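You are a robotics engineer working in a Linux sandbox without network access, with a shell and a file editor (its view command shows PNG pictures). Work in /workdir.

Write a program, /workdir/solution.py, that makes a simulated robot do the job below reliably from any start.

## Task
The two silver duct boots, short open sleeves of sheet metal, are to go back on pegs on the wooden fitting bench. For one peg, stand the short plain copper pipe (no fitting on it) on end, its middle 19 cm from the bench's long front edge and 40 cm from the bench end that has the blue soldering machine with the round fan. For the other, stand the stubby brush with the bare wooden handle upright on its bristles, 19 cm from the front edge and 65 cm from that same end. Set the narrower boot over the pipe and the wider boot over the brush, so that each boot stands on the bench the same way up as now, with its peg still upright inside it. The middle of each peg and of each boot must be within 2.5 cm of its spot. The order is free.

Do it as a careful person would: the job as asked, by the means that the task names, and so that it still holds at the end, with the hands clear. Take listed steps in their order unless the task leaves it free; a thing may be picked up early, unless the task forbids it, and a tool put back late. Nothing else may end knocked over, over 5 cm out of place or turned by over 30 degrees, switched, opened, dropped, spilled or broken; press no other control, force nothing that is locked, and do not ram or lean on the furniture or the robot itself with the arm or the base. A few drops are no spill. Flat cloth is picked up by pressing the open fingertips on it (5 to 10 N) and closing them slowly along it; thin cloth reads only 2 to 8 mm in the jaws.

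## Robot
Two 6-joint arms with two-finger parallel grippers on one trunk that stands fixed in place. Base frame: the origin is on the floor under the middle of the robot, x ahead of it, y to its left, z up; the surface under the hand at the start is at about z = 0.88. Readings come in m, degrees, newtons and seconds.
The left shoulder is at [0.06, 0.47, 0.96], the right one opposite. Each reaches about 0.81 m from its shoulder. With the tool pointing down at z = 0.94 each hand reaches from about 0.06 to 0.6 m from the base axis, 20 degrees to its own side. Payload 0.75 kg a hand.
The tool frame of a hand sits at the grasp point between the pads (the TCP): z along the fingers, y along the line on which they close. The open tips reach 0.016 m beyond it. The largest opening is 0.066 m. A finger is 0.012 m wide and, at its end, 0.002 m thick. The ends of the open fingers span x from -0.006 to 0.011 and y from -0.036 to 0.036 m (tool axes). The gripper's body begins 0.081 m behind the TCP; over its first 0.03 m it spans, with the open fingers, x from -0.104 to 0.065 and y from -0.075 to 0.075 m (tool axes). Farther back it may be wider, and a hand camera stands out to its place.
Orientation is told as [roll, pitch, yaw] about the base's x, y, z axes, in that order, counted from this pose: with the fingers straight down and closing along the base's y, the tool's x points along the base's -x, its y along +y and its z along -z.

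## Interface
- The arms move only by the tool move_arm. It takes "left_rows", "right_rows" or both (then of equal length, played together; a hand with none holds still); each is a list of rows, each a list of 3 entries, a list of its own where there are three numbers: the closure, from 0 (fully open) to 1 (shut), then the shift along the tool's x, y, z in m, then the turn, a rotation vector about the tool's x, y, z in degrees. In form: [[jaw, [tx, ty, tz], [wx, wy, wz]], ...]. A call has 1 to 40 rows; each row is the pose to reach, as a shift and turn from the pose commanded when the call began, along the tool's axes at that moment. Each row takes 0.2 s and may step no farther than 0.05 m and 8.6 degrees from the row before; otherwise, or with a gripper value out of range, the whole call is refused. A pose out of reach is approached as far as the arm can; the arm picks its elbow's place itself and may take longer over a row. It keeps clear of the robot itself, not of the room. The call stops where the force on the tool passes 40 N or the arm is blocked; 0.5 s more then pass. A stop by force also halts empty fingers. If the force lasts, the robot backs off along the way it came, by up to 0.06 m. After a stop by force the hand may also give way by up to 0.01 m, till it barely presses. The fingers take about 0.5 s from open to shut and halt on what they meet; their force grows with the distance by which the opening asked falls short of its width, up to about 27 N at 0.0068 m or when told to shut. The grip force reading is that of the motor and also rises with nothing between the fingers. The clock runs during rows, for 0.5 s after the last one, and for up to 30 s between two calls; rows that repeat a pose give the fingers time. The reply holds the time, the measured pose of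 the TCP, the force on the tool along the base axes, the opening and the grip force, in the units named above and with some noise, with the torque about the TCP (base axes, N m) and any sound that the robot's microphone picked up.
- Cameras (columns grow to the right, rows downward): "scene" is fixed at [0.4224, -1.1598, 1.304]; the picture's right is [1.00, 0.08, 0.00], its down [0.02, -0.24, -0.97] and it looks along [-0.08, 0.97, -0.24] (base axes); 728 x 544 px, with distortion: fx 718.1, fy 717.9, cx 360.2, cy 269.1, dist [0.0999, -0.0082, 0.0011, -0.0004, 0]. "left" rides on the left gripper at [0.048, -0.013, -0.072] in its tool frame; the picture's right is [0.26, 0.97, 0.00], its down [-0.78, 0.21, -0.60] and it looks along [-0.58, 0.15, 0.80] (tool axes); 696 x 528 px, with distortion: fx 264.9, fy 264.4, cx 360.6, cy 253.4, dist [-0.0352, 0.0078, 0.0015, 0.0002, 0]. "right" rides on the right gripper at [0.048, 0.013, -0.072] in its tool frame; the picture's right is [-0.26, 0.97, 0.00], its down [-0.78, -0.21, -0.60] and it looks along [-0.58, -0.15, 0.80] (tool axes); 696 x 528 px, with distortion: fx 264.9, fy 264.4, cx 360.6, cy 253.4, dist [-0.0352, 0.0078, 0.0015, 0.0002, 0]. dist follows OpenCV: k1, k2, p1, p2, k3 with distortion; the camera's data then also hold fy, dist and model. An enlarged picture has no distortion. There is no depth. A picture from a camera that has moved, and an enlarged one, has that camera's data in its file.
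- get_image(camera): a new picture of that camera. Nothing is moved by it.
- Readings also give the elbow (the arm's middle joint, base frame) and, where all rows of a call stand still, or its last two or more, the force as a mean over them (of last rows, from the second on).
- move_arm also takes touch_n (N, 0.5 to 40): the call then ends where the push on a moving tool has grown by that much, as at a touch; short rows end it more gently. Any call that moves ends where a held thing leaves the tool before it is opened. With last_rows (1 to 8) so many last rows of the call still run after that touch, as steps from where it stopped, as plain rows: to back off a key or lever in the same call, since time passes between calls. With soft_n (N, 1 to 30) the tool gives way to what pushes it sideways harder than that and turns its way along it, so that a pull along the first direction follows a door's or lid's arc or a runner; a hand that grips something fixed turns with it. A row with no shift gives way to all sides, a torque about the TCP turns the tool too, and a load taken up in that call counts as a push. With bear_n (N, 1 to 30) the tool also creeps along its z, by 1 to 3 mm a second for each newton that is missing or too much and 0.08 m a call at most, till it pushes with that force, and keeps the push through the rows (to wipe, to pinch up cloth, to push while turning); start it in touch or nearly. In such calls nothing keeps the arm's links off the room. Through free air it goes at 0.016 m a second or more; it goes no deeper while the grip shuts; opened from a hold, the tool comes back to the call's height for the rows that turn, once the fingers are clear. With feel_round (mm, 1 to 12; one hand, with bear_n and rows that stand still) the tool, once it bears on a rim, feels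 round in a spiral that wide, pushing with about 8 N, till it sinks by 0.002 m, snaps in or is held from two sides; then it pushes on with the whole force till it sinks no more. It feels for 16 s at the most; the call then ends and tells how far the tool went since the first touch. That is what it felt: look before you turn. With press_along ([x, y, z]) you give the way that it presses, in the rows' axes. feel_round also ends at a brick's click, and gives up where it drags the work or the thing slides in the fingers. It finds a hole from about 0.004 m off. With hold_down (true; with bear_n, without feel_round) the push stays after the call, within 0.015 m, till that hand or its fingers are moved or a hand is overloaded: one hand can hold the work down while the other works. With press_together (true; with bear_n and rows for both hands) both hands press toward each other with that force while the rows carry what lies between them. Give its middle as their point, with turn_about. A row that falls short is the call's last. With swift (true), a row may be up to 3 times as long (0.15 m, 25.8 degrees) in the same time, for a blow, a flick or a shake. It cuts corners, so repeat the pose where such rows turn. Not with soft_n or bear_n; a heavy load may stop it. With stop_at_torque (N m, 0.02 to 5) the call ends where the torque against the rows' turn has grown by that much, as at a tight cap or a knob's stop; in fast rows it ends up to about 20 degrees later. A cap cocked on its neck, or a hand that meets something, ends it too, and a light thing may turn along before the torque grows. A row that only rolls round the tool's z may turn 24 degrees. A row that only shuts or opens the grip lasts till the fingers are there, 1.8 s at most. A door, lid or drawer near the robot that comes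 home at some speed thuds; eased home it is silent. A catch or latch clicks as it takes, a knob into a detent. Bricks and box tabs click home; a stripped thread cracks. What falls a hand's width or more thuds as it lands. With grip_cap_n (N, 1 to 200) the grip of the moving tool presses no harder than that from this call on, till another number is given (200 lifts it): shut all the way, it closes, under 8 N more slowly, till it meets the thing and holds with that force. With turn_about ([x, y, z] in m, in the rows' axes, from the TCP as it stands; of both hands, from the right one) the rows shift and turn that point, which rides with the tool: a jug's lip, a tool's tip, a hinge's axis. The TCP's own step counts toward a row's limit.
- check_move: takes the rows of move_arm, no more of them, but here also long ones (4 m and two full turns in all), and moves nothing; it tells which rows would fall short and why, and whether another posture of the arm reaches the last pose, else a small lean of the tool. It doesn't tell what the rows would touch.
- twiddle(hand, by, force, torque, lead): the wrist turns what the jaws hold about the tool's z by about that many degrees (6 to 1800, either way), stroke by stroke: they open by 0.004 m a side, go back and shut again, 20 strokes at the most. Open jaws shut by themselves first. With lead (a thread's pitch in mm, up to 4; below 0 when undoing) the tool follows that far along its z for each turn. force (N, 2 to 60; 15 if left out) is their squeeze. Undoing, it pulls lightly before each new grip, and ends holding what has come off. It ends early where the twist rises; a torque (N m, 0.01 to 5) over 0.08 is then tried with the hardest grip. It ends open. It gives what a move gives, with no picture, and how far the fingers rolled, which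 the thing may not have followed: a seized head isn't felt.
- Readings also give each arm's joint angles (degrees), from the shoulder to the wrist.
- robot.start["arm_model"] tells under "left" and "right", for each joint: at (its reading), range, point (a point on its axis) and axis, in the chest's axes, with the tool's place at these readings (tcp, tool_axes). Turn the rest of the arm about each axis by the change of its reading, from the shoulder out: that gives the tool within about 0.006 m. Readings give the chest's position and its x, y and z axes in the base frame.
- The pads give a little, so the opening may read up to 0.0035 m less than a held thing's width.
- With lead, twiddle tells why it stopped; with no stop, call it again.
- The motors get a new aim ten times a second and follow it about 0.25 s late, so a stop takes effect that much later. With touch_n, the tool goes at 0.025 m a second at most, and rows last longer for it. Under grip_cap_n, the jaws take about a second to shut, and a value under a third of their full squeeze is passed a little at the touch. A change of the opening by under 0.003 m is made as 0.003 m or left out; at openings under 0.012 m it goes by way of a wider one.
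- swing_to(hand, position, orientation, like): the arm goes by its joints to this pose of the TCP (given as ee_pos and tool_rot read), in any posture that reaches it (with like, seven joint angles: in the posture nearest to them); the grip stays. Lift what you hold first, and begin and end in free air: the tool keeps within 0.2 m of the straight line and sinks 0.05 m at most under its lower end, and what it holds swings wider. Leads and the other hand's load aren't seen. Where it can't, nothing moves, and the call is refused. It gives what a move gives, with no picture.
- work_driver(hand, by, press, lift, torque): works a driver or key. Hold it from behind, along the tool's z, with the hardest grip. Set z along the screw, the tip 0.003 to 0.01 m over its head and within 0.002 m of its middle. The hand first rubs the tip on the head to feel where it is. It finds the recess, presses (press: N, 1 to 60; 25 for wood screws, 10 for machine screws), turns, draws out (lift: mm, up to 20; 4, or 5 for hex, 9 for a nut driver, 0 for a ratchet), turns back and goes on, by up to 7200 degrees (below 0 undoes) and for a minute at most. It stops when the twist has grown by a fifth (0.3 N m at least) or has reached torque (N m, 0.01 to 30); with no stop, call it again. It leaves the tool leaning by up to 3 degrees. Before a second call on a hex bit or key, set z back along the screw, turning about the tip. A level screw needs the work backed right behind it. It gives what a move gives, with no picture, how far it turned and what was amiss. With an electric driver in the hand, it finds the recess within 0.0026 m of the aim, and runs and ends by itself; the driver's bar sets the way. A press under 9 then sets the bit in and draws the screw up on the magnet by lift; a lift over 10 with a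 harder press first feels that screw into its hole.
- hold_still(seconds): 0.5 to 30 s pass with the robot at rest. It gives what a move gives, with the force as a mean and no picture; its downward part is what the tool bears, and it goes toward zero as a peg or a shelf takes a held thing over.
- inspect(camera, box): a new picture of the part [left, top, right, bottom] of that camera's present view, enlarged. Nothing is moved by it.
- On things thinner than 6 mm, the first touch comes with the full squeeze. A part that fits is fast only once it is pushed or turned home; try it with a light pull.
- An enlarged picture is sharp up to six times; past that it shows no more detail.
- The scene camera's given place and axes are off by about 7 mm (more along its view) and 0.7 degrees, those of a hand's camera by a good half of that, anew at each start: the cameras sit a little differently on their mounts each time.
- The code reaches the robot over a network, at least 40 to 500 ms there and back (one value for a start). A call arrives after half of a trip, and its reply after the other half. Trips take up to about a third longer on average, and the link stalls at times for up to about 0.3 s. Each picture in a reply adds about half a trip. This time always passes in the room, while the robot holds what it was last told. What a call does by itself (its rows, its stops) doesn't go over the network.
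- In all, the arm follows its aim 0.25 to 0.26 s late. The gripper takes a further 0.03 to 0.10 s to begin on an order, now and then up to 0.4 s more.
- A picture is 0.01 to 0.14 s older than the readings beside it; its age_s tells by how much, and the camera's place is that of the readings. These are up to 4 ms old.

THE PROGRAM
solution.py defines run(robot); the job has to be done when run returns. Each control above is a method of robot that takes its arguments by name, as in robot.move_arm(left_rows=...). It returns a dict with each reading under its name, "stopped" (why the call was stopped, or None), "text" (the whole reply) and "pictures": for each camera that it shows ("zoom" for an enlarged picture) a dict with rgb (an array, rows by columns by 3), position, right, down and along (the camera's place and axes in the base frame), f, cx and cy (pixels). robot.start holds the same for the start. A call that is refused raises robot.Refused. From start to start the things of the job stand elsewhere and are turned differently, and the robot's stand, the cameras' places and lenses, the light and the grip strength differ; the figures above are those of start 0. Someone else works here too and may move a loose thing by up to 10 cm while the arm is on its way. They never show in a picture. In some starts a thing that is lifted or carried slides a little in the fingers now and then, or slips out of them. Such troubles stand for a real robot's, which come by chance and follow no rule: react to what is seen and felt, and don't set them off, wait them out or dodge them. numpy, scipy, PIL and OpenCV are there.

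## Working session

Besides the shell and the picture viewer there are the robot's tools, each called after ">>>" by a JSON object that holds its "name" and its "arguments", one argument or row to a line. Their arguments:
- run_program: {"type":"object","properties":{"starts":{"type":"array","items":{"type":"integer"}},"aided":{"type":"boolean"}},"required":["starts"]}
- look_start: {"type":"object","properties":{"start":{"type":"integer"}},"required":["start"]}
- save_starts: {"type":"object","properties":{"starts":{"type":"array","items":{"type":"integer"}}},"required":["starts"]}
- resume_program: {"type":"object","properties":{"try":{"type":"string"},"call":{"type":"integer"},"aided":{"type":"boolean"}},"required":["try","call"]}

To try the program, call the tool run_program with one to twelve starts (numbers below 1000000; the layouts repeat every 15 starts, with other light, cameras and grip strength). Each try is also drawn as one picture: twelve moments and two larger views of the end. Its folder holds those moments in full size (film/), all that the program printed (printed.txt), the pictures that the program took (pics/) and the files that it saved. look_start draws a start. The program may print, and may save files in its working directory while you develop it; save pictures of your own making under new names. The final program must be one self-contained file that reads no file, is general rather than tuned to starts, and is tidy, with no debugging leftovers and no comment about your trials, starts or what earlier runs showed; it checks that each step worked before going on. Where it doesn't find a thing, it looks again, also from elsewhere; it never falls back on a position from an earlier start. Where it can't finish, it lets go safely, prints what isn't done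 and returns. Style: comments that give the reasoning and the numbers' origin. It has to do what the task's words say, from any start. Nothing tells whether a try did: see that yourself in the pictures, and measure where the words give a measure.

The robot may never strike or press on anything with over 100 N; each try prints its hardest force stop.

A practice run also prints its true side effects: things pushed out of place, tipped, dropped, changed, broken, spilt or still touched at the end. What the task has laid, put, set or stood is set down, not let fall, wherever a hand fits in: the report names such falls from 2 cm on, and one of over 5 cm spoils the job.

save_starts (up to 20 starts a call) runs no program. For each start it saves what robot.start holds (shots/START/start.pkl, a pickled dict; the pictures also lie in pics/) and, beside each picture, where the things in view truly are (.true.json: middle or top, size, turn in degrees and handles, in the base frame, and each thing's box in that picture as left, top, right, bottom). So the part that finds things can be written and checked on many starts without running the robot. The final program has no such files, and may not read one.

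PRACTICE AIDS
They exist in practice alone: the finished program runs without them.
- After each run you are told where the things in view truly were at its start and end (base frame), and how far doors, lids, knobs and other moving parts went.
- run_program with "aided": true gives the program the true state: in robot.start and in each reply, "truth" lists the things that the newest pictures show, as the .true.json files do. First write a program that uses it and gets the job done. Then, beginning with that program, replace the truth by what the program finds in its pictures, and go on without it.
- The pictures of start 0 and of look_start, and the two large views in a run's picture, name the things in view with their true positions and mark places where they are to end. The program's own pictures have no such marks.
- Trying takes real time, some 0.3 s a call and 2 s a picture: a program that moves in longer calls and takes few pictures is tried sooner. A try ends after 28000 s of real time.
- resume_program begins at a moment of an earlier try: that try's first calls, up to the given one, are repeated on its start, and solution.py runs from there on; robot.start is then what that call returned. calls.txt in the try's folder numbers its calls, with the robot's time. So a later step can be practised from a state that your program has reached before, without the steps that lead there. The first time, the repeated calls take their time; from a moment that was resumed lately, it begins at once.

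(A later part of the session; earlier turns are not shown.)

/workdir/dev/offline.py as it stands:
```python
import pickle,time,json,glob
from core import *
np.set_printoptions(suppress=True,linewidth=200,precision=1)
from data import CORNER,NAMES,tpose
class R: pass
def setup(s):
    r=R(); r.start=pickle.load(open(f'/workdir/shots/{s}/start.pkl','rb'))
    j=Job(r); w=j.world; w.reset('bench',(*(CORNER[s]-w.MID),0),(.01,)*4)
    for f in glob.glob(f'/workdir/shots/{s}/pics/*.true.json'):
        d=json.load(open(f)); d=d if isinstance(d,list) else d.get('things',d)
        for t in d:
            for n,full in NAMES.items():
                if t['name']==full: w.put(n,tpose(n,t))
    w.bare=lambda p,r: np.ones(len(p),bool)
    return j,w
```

View /tmp/s.png

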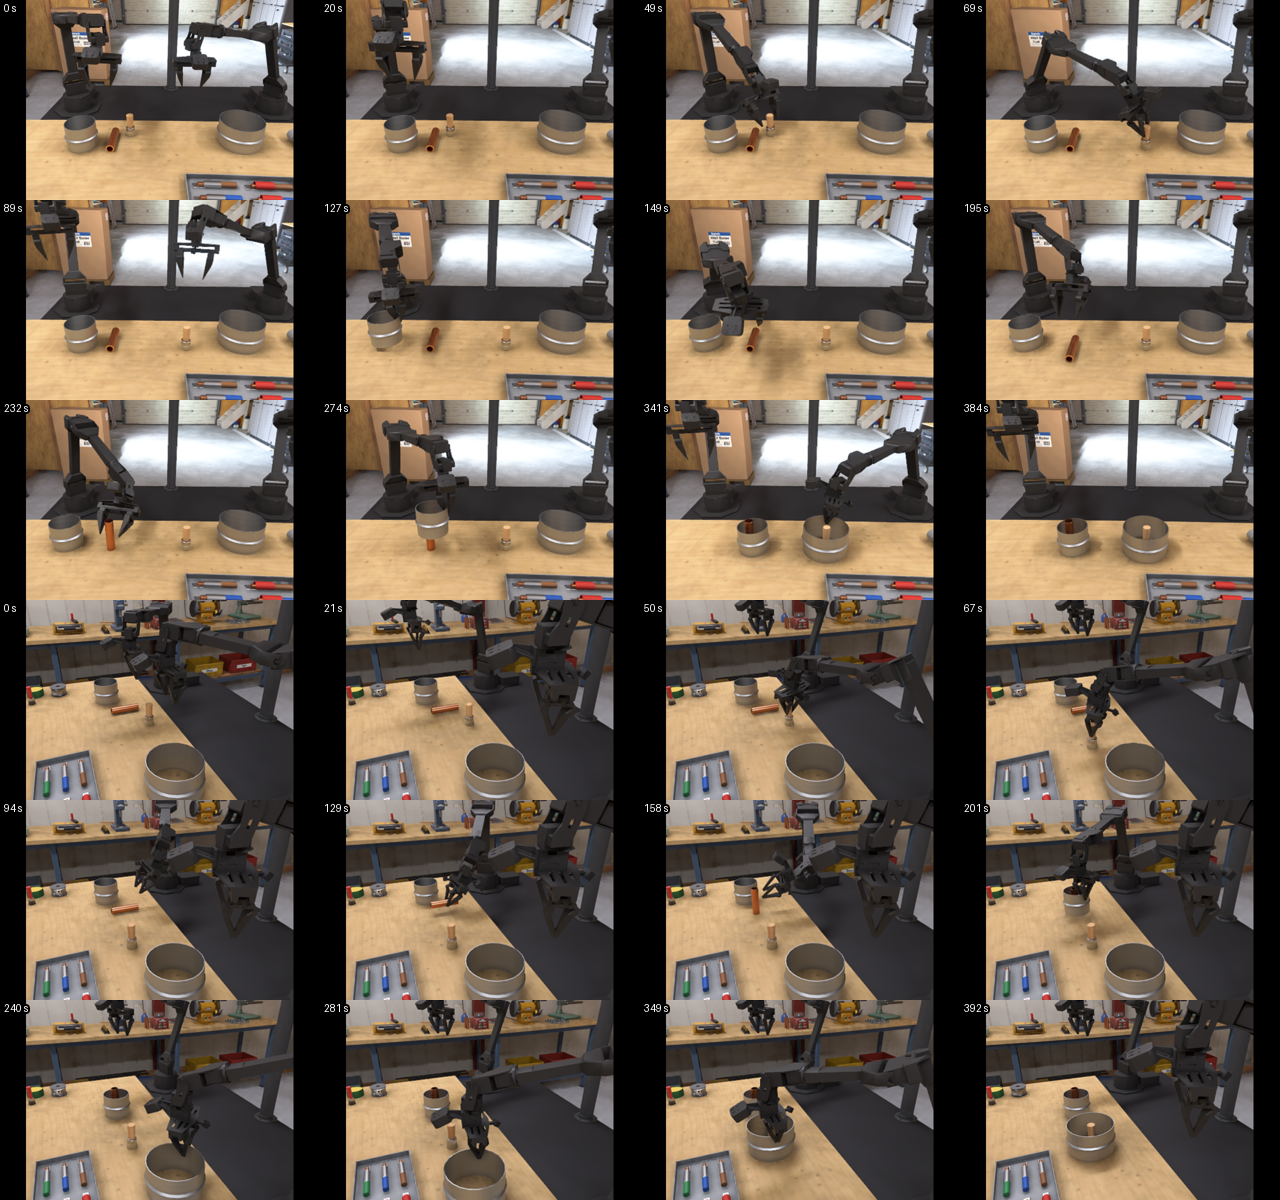

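>>> {"name": "run_program", "arguments": {
  "starts": [124,125,126,127,128,129,130,131,132,133,134,135]
}}

```text
start 124: the program ran to its end; ended at 301 s after 137 calls; force stops 0; side effects: none; picture: runs/017_start124/film.png
truly, at the start (base frame, m): rough pipe end middle [0.355, -0.18, 0.893], turned 90.0 degrees; fitting bench top [0.33, 0.7, 0.88], turned 90.0 degrees; paste brush middle [0.33, -0.053, 0.922], turned 90.0 degrees; hundred millimetre duct collar middle [0.299, -0.311, 0.925], turned 46.0 degrees; hundred and fifty millimetre duct collar middle [0.304, 0.293, 0.925], turned -28.0 degrees; lugged cable middle [0.555, 0.138, 0.891], turned -90.0 degrees; lugged cable middle [0.6, 0.138, 0.891], turned -90.0 degrees; sleeved cable middle [0.555, 0.282, 0.891], turned -90.0 degrees; cable tray middle [0.6, 0.21, 0.89], turned -90.0 degrees; lugged cable middle [0.645, 0.138, 0.891], turned -90.0 degrees; sleeved cable middle [0.6, 0.282, 0.891], turned -90.0 degrees; forty millimetre plastic elbow middle [0.35, 0.48, 0.902], turned 90.0 degrees; solder reel middle [0.6, -0.46, 0.9], turned 90.0 degrees
truly, at the end (base frame, m): rough pipe end middle [0.394, -0.179, 0.935], turned 61.0 degrees; fitting bench top [0.33, 0.7, 0.88], turned 90.0 degrees; paste brush middle [0.391, 0.076, 0.922], turned 105.0 degrees; hundred millimetre duct collar middle [0.386, -0.181, 0.925], turned 71.0 degrees; hundred and fifty millimetre duct collar middle [0.394, 0.07, 0.925], turned -67.0 degrees; forty millimetre plastic elbow middle [0.35, 0.48, 0.902], turned 90.0 degrees; sleeved cable middle [0.555, 0.282, 0.891], turned -90.0 degrees; solder reel middle [0.6, -0.46, 0.9], turned 90.0 degrees; press joint middle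 [0.531, 0.65, 0.898], turned -89.0 degrees; sleeved cable middle [0.6, 0.282, 0.891], turned -90.0 degrees; press joint middle [0.577, 0.65, 0.898], turned -91.0 degrees

start 125: the program ran to its end; ended at 310 s after 152 calls; force stops 0; side effects: none; picture: runs/017_start125/film.png
truly, at the start (base frame, m): rough pipe end middle [0.405, -0.18, 0.893], turned 90.0 degrees; fitting bench top [0.38, 0.7, 0.88], turned 90.0 degrees; paste brush middle [0.389, -0.13, 0.922], turned 8.0 degrees; hundred millimetre duct collar middle [0.365, -0.366, 0.925], turned 26.0 degrees; hundred and fifty millimetre duct collar middle [0.387, 0.255, 0.925], turned 178.0 degrees; lugged cable middle [0.605, 0.138, 0.891], turned -90.0 degrees; lugged cable middle [0.65, 0.138, 0.891], turned -90.0 degrees; sleeved cable middle [0.605, 0.282, 0.891], turned -90.0 degrees; cable tray middle [0.65, 0.21, 0.89], turned -90.0 degrees; forty millimetre plastic elbow middle [0.4, 0.48, 0.902], turned 90.0 degrees; lugged cable middle [0.695, 0.138, 0.891], turned -90.0 degrees
truly, at the end (base frame, m): rough pipe end middle [0.441, -0.177, 0.935], turned 47.0 degrees; fitting bench top [0.38, 0.7, 0.88], turned 90.0 degrees; paste brush middle [0.442, 0.067, 0.922], turned 65.0 degrees; hundred millimetre duct collar middle [0.443, -0.185, 0.925], turned 38.0 degrees; hundred and fifty millimetre duct collar middle [0.445, 0.07, 0.925], turned 143.0 degrees; forty millimetre plastic elbow middle [0.4, 0.48, 0.902], turned 90.0 degrees; sleeved cable middle [0.605, 0.282, 0.891], turned -90.0 degrees; solder reel middle [0.65, -0.46, 0.9], turned 90.0 degrees; press joint middle [0.581, 0.65, 0.898], turned -89.0 degrees
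Trouble: the copper pipe is not where it was

start 126: the program ran to its end; ended at 352 s after 171 calls; force stops 0; side effects: none; picture: runs/017_start126/film.png
truly, at the start (base frame, m): rough pipe end middle [0.355, -0.13, 0.893], turned 90.0 degrees; paste brush middle [0.291, -0.053, 0.922], turned 74.0 degrees; hundred millimetre duct collar middle [0.256, -0.253, 0.925], turned -16.0 degrees; hundred and fifty millimetre duct collar middle [0.352, 0.266, 0.925], turned 123.0 degrees; lugged cable middle [0.555, 0.188, 0.891], turned -90.0 degrees; lugged cable middle [0.6, 0.188, 0.891], turned -90.0 degrees; cable tray middle [0.6, 0.26, 0.89], turned -90.0 degrees; sleeved cable middle [0.555, 0.332, 0.891], turned -90.0 degrees; lugged cable middle [0.645, 0.188, 0.891], turned -90.0 degrees; solder reel middle [0.6, -0.41, 0.9], turned 90.0 degrees; sleeved cable middle [0.6, 0.332, 0.891], turned -90.0 degrees
truly, at the end (base frame, m): rough pipe end middle [0.39, -0.129, 0.935], turned 45.0 degrees; paste brush middle [0.388, 0.121, 0.922], turned 74.0 degrees; hundred millimetre duct collar middle [0.381, -0.128, 0.925], turned 7.0 degrees; hundred and fifty millimetre duct collar middle [0.389, 0.122, 0.925], turned 83.0 degrees; forty millimetre plastic elbow middle [0.35, 0.53, 0.902], turned 90.0 degrees; sleeved cable middle [0.555, 0.332, 0.891], turned -90.0 degrees; solder reel middle [0.6, -0.41, 0.9], turned 90.0 degrees; sleeved cable middle [0.6, 0.332, 0.891], turned -90.0 degrees; lugged cable middle [0.555, 0.188, 0.891], turned -90.0 degrees; cable tray middle [0.6, 0.26, 0.89], turned -90.0 degrees; sleeved cable middle [0.645, 0.332, 0.891], turned -90.0 degrees; press joint middle [0.531, 0.7,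 0.898], turned -89.0 degrees
truly, parts that move: hearth gas knob turns from 0 (shut) to 180 (open) degrees: 0 at the start, 0 to 0 on the way, 0 at the end; spark button slides from 0 (shut) to 4 (open) mm: -0 at the start, -0 to -0 on the way, -0 at the end

start 127: the program ran to its end; ended at 354 s after 158 calls; force stops 0; side effects: none; picture: runs/017_start127/film.png
truly, at the start (base frame, m): rough pipe end middle [0.355, -0.23, 0.893], turned 90.0 degrees; paste brush middle [0.303, -0.065, 0.922], turned -51.0 degrees; hundred millimetre duct collar middle [0.345, -0.434, 0.925], turned 53.0 degrees; hundred and fifty millimetre duct collar middle [0.262, 0.211, 0.925], turned -1.0 degrees; lugged cable middle [0.555, 0.088, 0.891], turned -90.0 degrees; lugged cable middle [0.6, 0.088, 0.891], turned -90.0 degrees; sleeved cable middle [0.555, 0.232, 0.891], turned -90.0 degrees; cable tray middle [0.6, 0.16, 0.89], turned -90.0 degrees; lugged cable middle [0.645, 0.088, 0.891], turned -90.0 degrees; sleeved cable middle [0.6, 0.232, 0.891], turned -90.0 degrees; forty millimetre plastic elbow middle [0.35, 0.43, 0.902], turned 90.0 degrees; sleeved cable middle [0.645, 0.232, 0.891], turned -90.0 degrees; solder reel middle [0.6, -0.51, 0.9], turned 90.0 degrees
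truly, at the end (base frame, m): 
truly, parts that move: spark button slides from 0 (shut) to 4 (open) mm: -0 at the start, -0 to -0 on the way, -0 at the end
Trouble: the copper pipe is not where it was

start 128: the program ran to its end; ended at 270 s after 148 calls; force stops 0; side effects: none; picture: runs/017_start128/film.png
truly, at the start (base frame, m): rough pipe end middle [0.405, -0.13, 0.893], turned 90.0 degrees; paste brush middle [0.385, -0.021, 0.922], turned -149.0 degrees; hundred millimetre duct collar middle [0.371, -0.271, 0.925], turned 49.0 degrees; hundred and fifty millimetre duct collar middle [0.44, 0.296, 0.925], turned -76.0 degrees; lugged cable middle [0.605, 0.188, 0.891], turned -90.0 degrees; lugged cable middle [0.65, 0.188, 0.891], turned -90.0 degrees
truly, at the end (base frame, m): rough pipe end middle [0.438, -0.12, 0.935], turned 44.0 degrees; paste brush middle [0.442, 0.127, 0.922], turned -163.0 degrees; hundred millimetre duct collar middle [0.437, -0.128, 0.925], turned 31.0 degrees; hundred and fifty millimetre duct collar middle [0.446, 0.122, 0.925], turned -67.0 degrees; forty millimetre plastic elbow middle [0.4, 0.53, 0.902], turned 90.0 degrees; sleeved cable middle [0.605, 0.332, 0.891], turned -90.0 degrees; solder reel middle [0.65, -0.41, 0.9], turned 90.0 degrees
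Trouble: the wider boot cannot be made out from close by

start 129: the program ran to its end; ended at 289 s after 154 calls; force stops 0; side effects: none; picture: runs/017_start129/film.png
truly, at the start (base frame, m): rough pipe end middle [0.405, -0.23, 0.893], turned 90.0 degrees; fitting bench top [0.38, 0.65, 0.88], turned 90.0 degrees; paste brush middle [0.357, -0.174, 0.922], turned 55.0 degrees; hundred millimetre duct collar middle [0.42, -0.332, 0.925], turned 126.0 degrees; hundred and fifty millimetre duct collar middle [0.389, 0.219, 0.925], turned -135.0 degrees; lugged cable middle [0.605, 0.088, 0.891], turned -90.0 degrees; sleeved cable middle [0.605, 0.232, 0.891], turned -90.0 degrees; lugged cable middle [0.65, 0.088, 0.891], turned -90.0 degrees; forty millimetre plastic elbow middle [0.4, 0.43, 0.902], turned 90.0 degrees; cable tray middle [0.65, 0.16, 0.89], turned -90.0 degrees; solder reel middle [0.65, -0.51, 0.9], turned 90.0 degrees; sleeved cable middle [0.65, 0.232, 0.891], turned -90.0 degrees; lugged cable middle [0.695, 0.088, 0.891], turned -90.0 degrees
truly, at the end (base frame, m): rough pipe end middle [0.442, -0.23, 0.935], turned 53.0 degrees; paste brush middle [0.438, 0.025, 0.922], turned 60.0 degrees; hundred millimetre duct collar middle [0.438, -0.226, 0.925], turned 148.0 degrees; hundred and fifty millimetre duct collar middle [0.439, 0.023, 0.925], turned -172.0 degrees; forty millimetre plastic elbow middle [0.4, 0.43, 0.902], turned 90.0 degrees; press joint middle [0.581, 0.6, 0.898], turned -89.0 degrees; sleeved cable middle [0.605, 0.232, 0.891], turned -90.0 degrees; solder reel middle [0.65, -0.51, 0.9], turned 90.0 degrees
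Trouble: the narrower boot is not where it was

start 130: the program ran to its end; ended at 297 s after 161 calls; force stops 0; side effects: none; picture: runs/017_start130/film.png
truly, at the start (base frame, m): rough pipe end middle [0.355, -0.18, 0.893], turned 90.0 degrees; paste brush middle [0.324, -0.039, 0.922], turned 63.0 degrees; hundred millimetre duct collar middle [0.286, -0.323, 0.925], turned 87.0 degrees; hundred and fifty millimetre duct collar middle [0.31, 0.21, 0.925], turned 121.0 degrees; lugged cable middle [0.555, 0.138, 0.891], turned -90.0 degrees; lugged cable middle [0.6, 0.138, 0.891], turned -90.0 degrees; sleeved cable middle [0.555, 0.282, 0.891], turned -90.0 degrees; cable tray middle [0.6, 0.21, 0.89], turned -90.0 degrees; lugged cable middle [0.645, 0.138, 0.891], turned -90.0 degrees; sleeved cable middle [0.6, 0.282, 0.891], turned -90.0 degrees; forty millimetre plastic elbow middle [0.35, 0.48, 0.902], turned 90.0 degrees
truly, at the end (base frame, m): rough pipe end middle [0.39, -0.188, 0.935], turned 59.0 degrees; paste brush middle [0.391, 0.075, 0.922], turned 75.0 degrees; hundred millimetre duct collar middle [0.385, -0.178, 0.925], turned 70.0 degrees; hundred and fifty millimetre duct collar middle [0.389, 0.077, 0.925], turned 96.0 degrees; sleeved cable middle [0.555, 0.282, 0.891], turned -90.0 degrees; solder reel middle [0.6, -0.46, 0.9], turned 90.0 degrees; press joint middle [0.531, 0.65, 0.898], turned -89.0 degrees; sleeved cable middle [0.6, 0.282, 0.891], turned -90.0 degrees; press joint middle [0.577, 0.65, 0.898], turned -91.0 degrees

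start 131: the program ran to its end; ended at 326 s after 154 calls; force stops 0; side effects: none; picture: runs/017_start131/film.png
truly, at the start (base frame, m): rough pipe end middle [0.405, -0.18, 0.893], turned 90.0 degrees; fitting bench top [0.38, 0.7, 0.88], turned 90.0 degrees; paste brush middle [0.39, -0.102, 0.922], turned 118.0 degrees; hundred millimetre duct collar middle [0.336, -0.298, 0.925], turned -14.0 degrees; hundred and fifty millimetre duct collar middle [0.443, 0.313, 0.925], turned 143.0 degrees; lugged cable middle [0.605, 0.138, 0.891], turned -90.0 degrees; lugged cable middle [0.65, 0.138, 0.891], turned -90.0 degrees; sleeved cable middle [0.605, 0.282, 0.891], turned -90.0 degrees; forty millimetre plastic elbow middle [0.4, 0.48, 0.902], turned 90.0 degrees; cable tray middle [0.65, 0.21, 0.89], turned -90.0 degrees
truly, at the end (base frame, m): rough pipe end middle [0.441, -0.187, 0.935], turned 29.0 degrees; paste brush middle [0.437, 0.068, 0.922], turned 119.0 degrees; hundred millimetre duct collar middle [0.436, -0.18, 0.925], turned -7.0 degrees; hundred and fifty millimetre duct collar middle [0.437, 0.072, 0.925], turned 143.0 degrees; forty millimetre plastic elbow middle [0.4, 0.48, 0.902], turned 90.0 degrees; sleeved cable middle [0.605, 0.282, 0.891], turned -90.0 degrees; solder reel middle [0.65, -0.46, 0.9], turned 90.0 degrees
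Trouble: the narrower boot is not where it was

start 132: the program ran to its end; ended at 318 s after 173 calls; force stops 0; side effects: none; picture: runs/017_start132/film.png
truly, at the start (base frame, m): rough pipe end middle [0.355, -0.18, 0.893], turned 90.0 degrees; paste brush middle [0.291, -0.073, 0.922], turned -178.0 degrees; hundred millimetre duct collar middle [0.429, -0.407, 0.925], turned 59.0 degrees; hundred and fifty millimetre duct collar middle [0.304, 0.205, 0.925], turned -27.0 degrees; lugged cable middle [0.555, 0.138, 0.891], turned -90.0 degrees; lugged cable middle [0.6, 0.138, 0.891], turned -90.0 degrees; solder reel middle [0.6, -0.46, 0.9], turned 90.0 degrees; cable tray middle [0.6, 0.21, 0.89], turned -90.0 degrees; sleeved cable middle [0.555, 0.282, 0.891], turned -90.0 degrees; lugged cable middle [0.645, 0.138, 0.891], turned -90.0 degrees; sleeved cable middle [0.6, 0.282, 0.891], turned -90.0 degrees; flux brush middle [0.71, -0.39, 0.92], turned 90.0 degrees
truly, at the end (base frame, m): rough pipe end middle [0.387, -0.178, 0.935], turned 60.0 degrees; paste brush middle [0.39, 0.07, 0.922], turned -150.0 degrees; hundred millimetre duct collar middle [0.395, -0.183, 0.925], turned 112.0 degrees; hundred and fifty millimetre duct collar middle [0.392, 0.07, 0.925], turned -68.0 degrees; sleeved cable middle [0.555, 0.282, 0.891], turned -90.0 degrees; solder reel middle [0.6, -0.46, 0.9], turned 90.0 degrees; sleeved cable middle [0.6, 0.282, 0.891], turned -90.0 degrees
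truly, parts that move: spark button slides from 0 (shut) to 4 (open) mm: -0 at the start, -0 to -0 on the way, -0 at the end
Trouble: the narrower boot slipped out of the fingers
Trouble: the narrower boot is not where it was
Trouble: the wider boot slipped out of the fingers

start 133: the program ran to its end; ended at 269 s after 139 calls; force stops 0; side effects: none; picture: runs/017_start133/film.png
truly, at the start (base frame, m): rough pipe end middle [0.405, -0.18, 0.893], turned 90.0 degrees; fitting bench top [0.38, 0.7, 0.88], turned 90.0 degrees; paste brush middle [0.359, -0.063, 0.922], turned 85.0 degrees; hundred millimetre duct collar middle [0.438, -0.375, 0.925], turned -22.0 degrees; hundred and fifty millimetre duct collar middle [0.351, 0.301, 0.925], turned 127.0 degrees; lugged cable middle [0.605, 0.138, 0.891], turned -90.0 degrees; lugged cable middle [0.65, 0.138, 0.891], turned -90.0 degrees; sleeved cable middle [0.605, 0.282, 0.891], turned -90.0 degrees; forty millimetre plastic elbow middle [0.4, 0.48, 0.902], turned 90.0 degrees; cable tray middle [0.65, 0.21, 0.89], turned -90.0 degrees
truly, at the end (base frame, m): rough pipe end middle [0.435, -0.177, 0.935], turned -106.0 degrees; paste brush middle [0.441, 0.07, 0.922], turned 85.0 degrees; hundred millimetre duct collar middle [0.438, -0.183, 0.925], turned 7.0 degrees; hundred and fifty millimetre duct collar middle [0.442, 0.073, 0.925], turned 68.0 degrees; forty millimetre plastic elbow middle [0.4, 0.48, 0.902], turned 90.0 degrees; sleeved cable middle [0.605, 0.282, 0.891], turned -90.0 degrees; solder reel middle [0.65, -0.46, 0.9], turned 90.0 degrees

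start 134: the program ran to its end; ended at 297 s after 157 calls; force stops 0; side effects: none; picture: runs/017_start134/film.png
truly, at the start (base frame, m): rough pipe end middle [0.355, -0.18, 0.893], turned 90.0 degrees; fitting bench top [0.33, 0.7, 0.88], turned 90.0 degrees; paste brush middle [0.293, -0.05, 0.922], turned -156.0 degrees; hundred millimetre duct collar middle [0.405, -0.312, 0.925], turned -61.0 degrees; hundred and fifty millimetre duct collar middle [0.334, 0.282, 0.925], turned 124.0 degrees; lugged cable middle [0.555, 0.138, 0.891], turned -90.0 degrees; lugged cable middle [0.6, 0.138, 0.891], turned -90.0 degrees; sleeved cable middle [0.555, 0.282, 0.891], turned -90.0 degrees; cable tray middle [0.6, 0.21, 0.89], turned -90.0 degrees; lugged cable middle [0.645, 0.138, 0.891], turned -90.0 degrees; sleeved cable middle [0.6, 0.282, 0.891], turned -90.0 degrees; forty millimetre plastic elbow middle [0.35, 0.48, 0.902], turned 90.0 degrees
truly, at the end (base frame, m): rough pipe end middle [0.392, -0.18, 0.935], turned -87.0 degrees; fitting bench top [0.33, 0.7, 0.88], turned 90.0 degrees; paste brush middle [0.392, 0.068, 0.922], turned -153.0 degrees; hundred millimetre duct collar middle [0.385, -0.177, 0.925], turned -35.0 degrees; hundred and fifty millimetre duct collar middle [0.39, 0.069, 0.925], turned 126.0 degrees; forty millimetre plastic elbow middle [0.35, 0.48, 0.902], turned 90.0 degrees; sleeved cable middle [0.555, 0.282, 0.891], turned -90.0 degrees; solder reel middle [0.6, -0.46, 0.9], turned 90.0 degrees; press joint middle [0.531, 0.65, 0.898], turned -89.0 degrees; sleeved cable middle [0.6, 0.282, 0.891], turned -90.0 degrees
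Trouble: the wider boot slipped out of the fingers

start 135: the program ran to its end; ended at 328 s after 143 calls; force stops 0; side effects: none; picture: runs/017_start135/film.png
truly, at the start (base frame, m): rough pipe end middle [0.405, -0.18, 0.893], turned 90.0 degrees; fitting bench top [0.38, 0.7, 0.88], turned 90.0 degrees; paste brush middle [0.338, -0.098, 0.922], turned 1.0 degrees; hundred millimetre duct collar middle [0.489, -0.27, 0.925], turned 87.0 degrees; hundred and fifty millimetre duct collar middle [0.417, 0.247, 0.925], turned 121.0 degrees; lugged cable middle [0.605, 0.138, 0.891], turned -90.0 degrees; lugged cable middle [0.65, 0.138, 0.891], turned -90.0 degrees; sleeved cable middle [0.605, 0.282, 0.891], turned -90.0 degrees; cable tray middle [0.65, 0.21, 0.89], turned -90.0 degrees; forty millimetre plastic elbow middle [0.4, 0.48, 0.902], turned 90.0 degrees
truly, at the end (base frame, m):
```

```bash
cd /workdir/dev; python3 endcheck.py 017_start127 017_start135; cd ../runs; python3 - <<'E'
import cv2,numpy as np
a=np.hstack([cv2.imread(f'/workdir/runs/{s}/film.png')[:600] for s in ('017_start132','017_start134')]); a=cv2.resize(a,None,fx=.75,fy=.75,interpolation=cv2.INTER_AREA)
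b=cv2.imread('/tmp/s.png'); c=np.zeros((b.shape[0],a.shape[1],3),np.uint8); c[:,:min(b.shape[1],a.shape[1])]=b[:,:a.shape[1]]
cv2.imwrite('/tmp/s.png',np.vstack([c,a]))
E
cat 016_*/printed.txt 017_*/printed.txt | sort | uniq -c; for r in 016_* 017_*; do cmp -s $r/solution.py ../solution.py || echo differs $r; done; grep -n -i "trial\|earlier\|start [0-9]\|debug\|TODO" ../solution.py; grep -n "^import\|^from" ../solution.py
```

```text
017_start127 cal 4 0.8px | wide [ 2.  -2.7] q0.51 narrow [-1.4  0.7] q0.52 pipe [-4.1  8.5] q0.61 brush [ 1.3 -1.9] q0.63
017_start135 cal 4 0.7px | wide [ 2.4 -1.8] q0.55 narrow [-9.6 -0.2] q0.53 pipe [ 3.2 -2.9] q0.48 brush [ 0.7 -2.5] q0.63
      1 Trouble: the brush is not where it was
      1 Trouble: the copper pipe cannot be made out from close by
      3 Trouble: the copper pipe is not where it was
      5 Trouble: the narrower boot is not where it was
      2 Trouble: the narrower boot slipped out of the fingers
      2 Trouble: the wider boot cannot be made out from close by
      2 Trouble: the wider boot slipped out of the fingers
11:from collections import namedtuple
13:import cv2
14:import numpy as np
15:from scipy.optimize import least_squares
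16:from scipy.spatial.transform import Rotation
```

View /tmp/s.png

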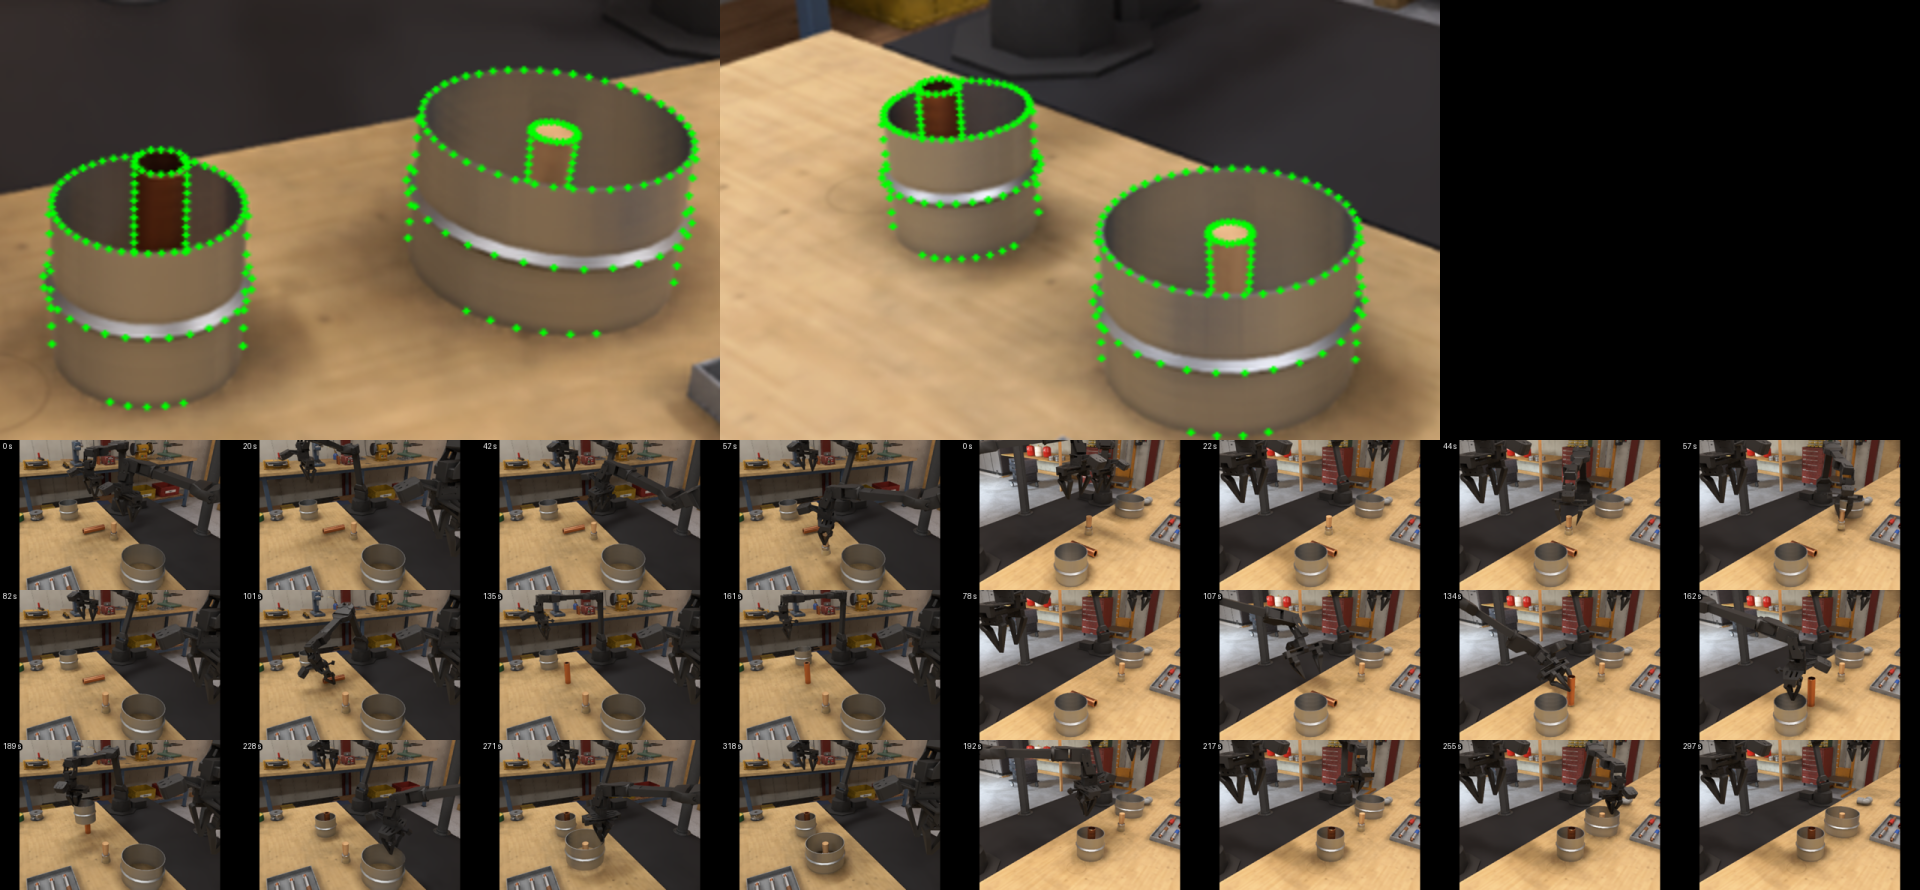

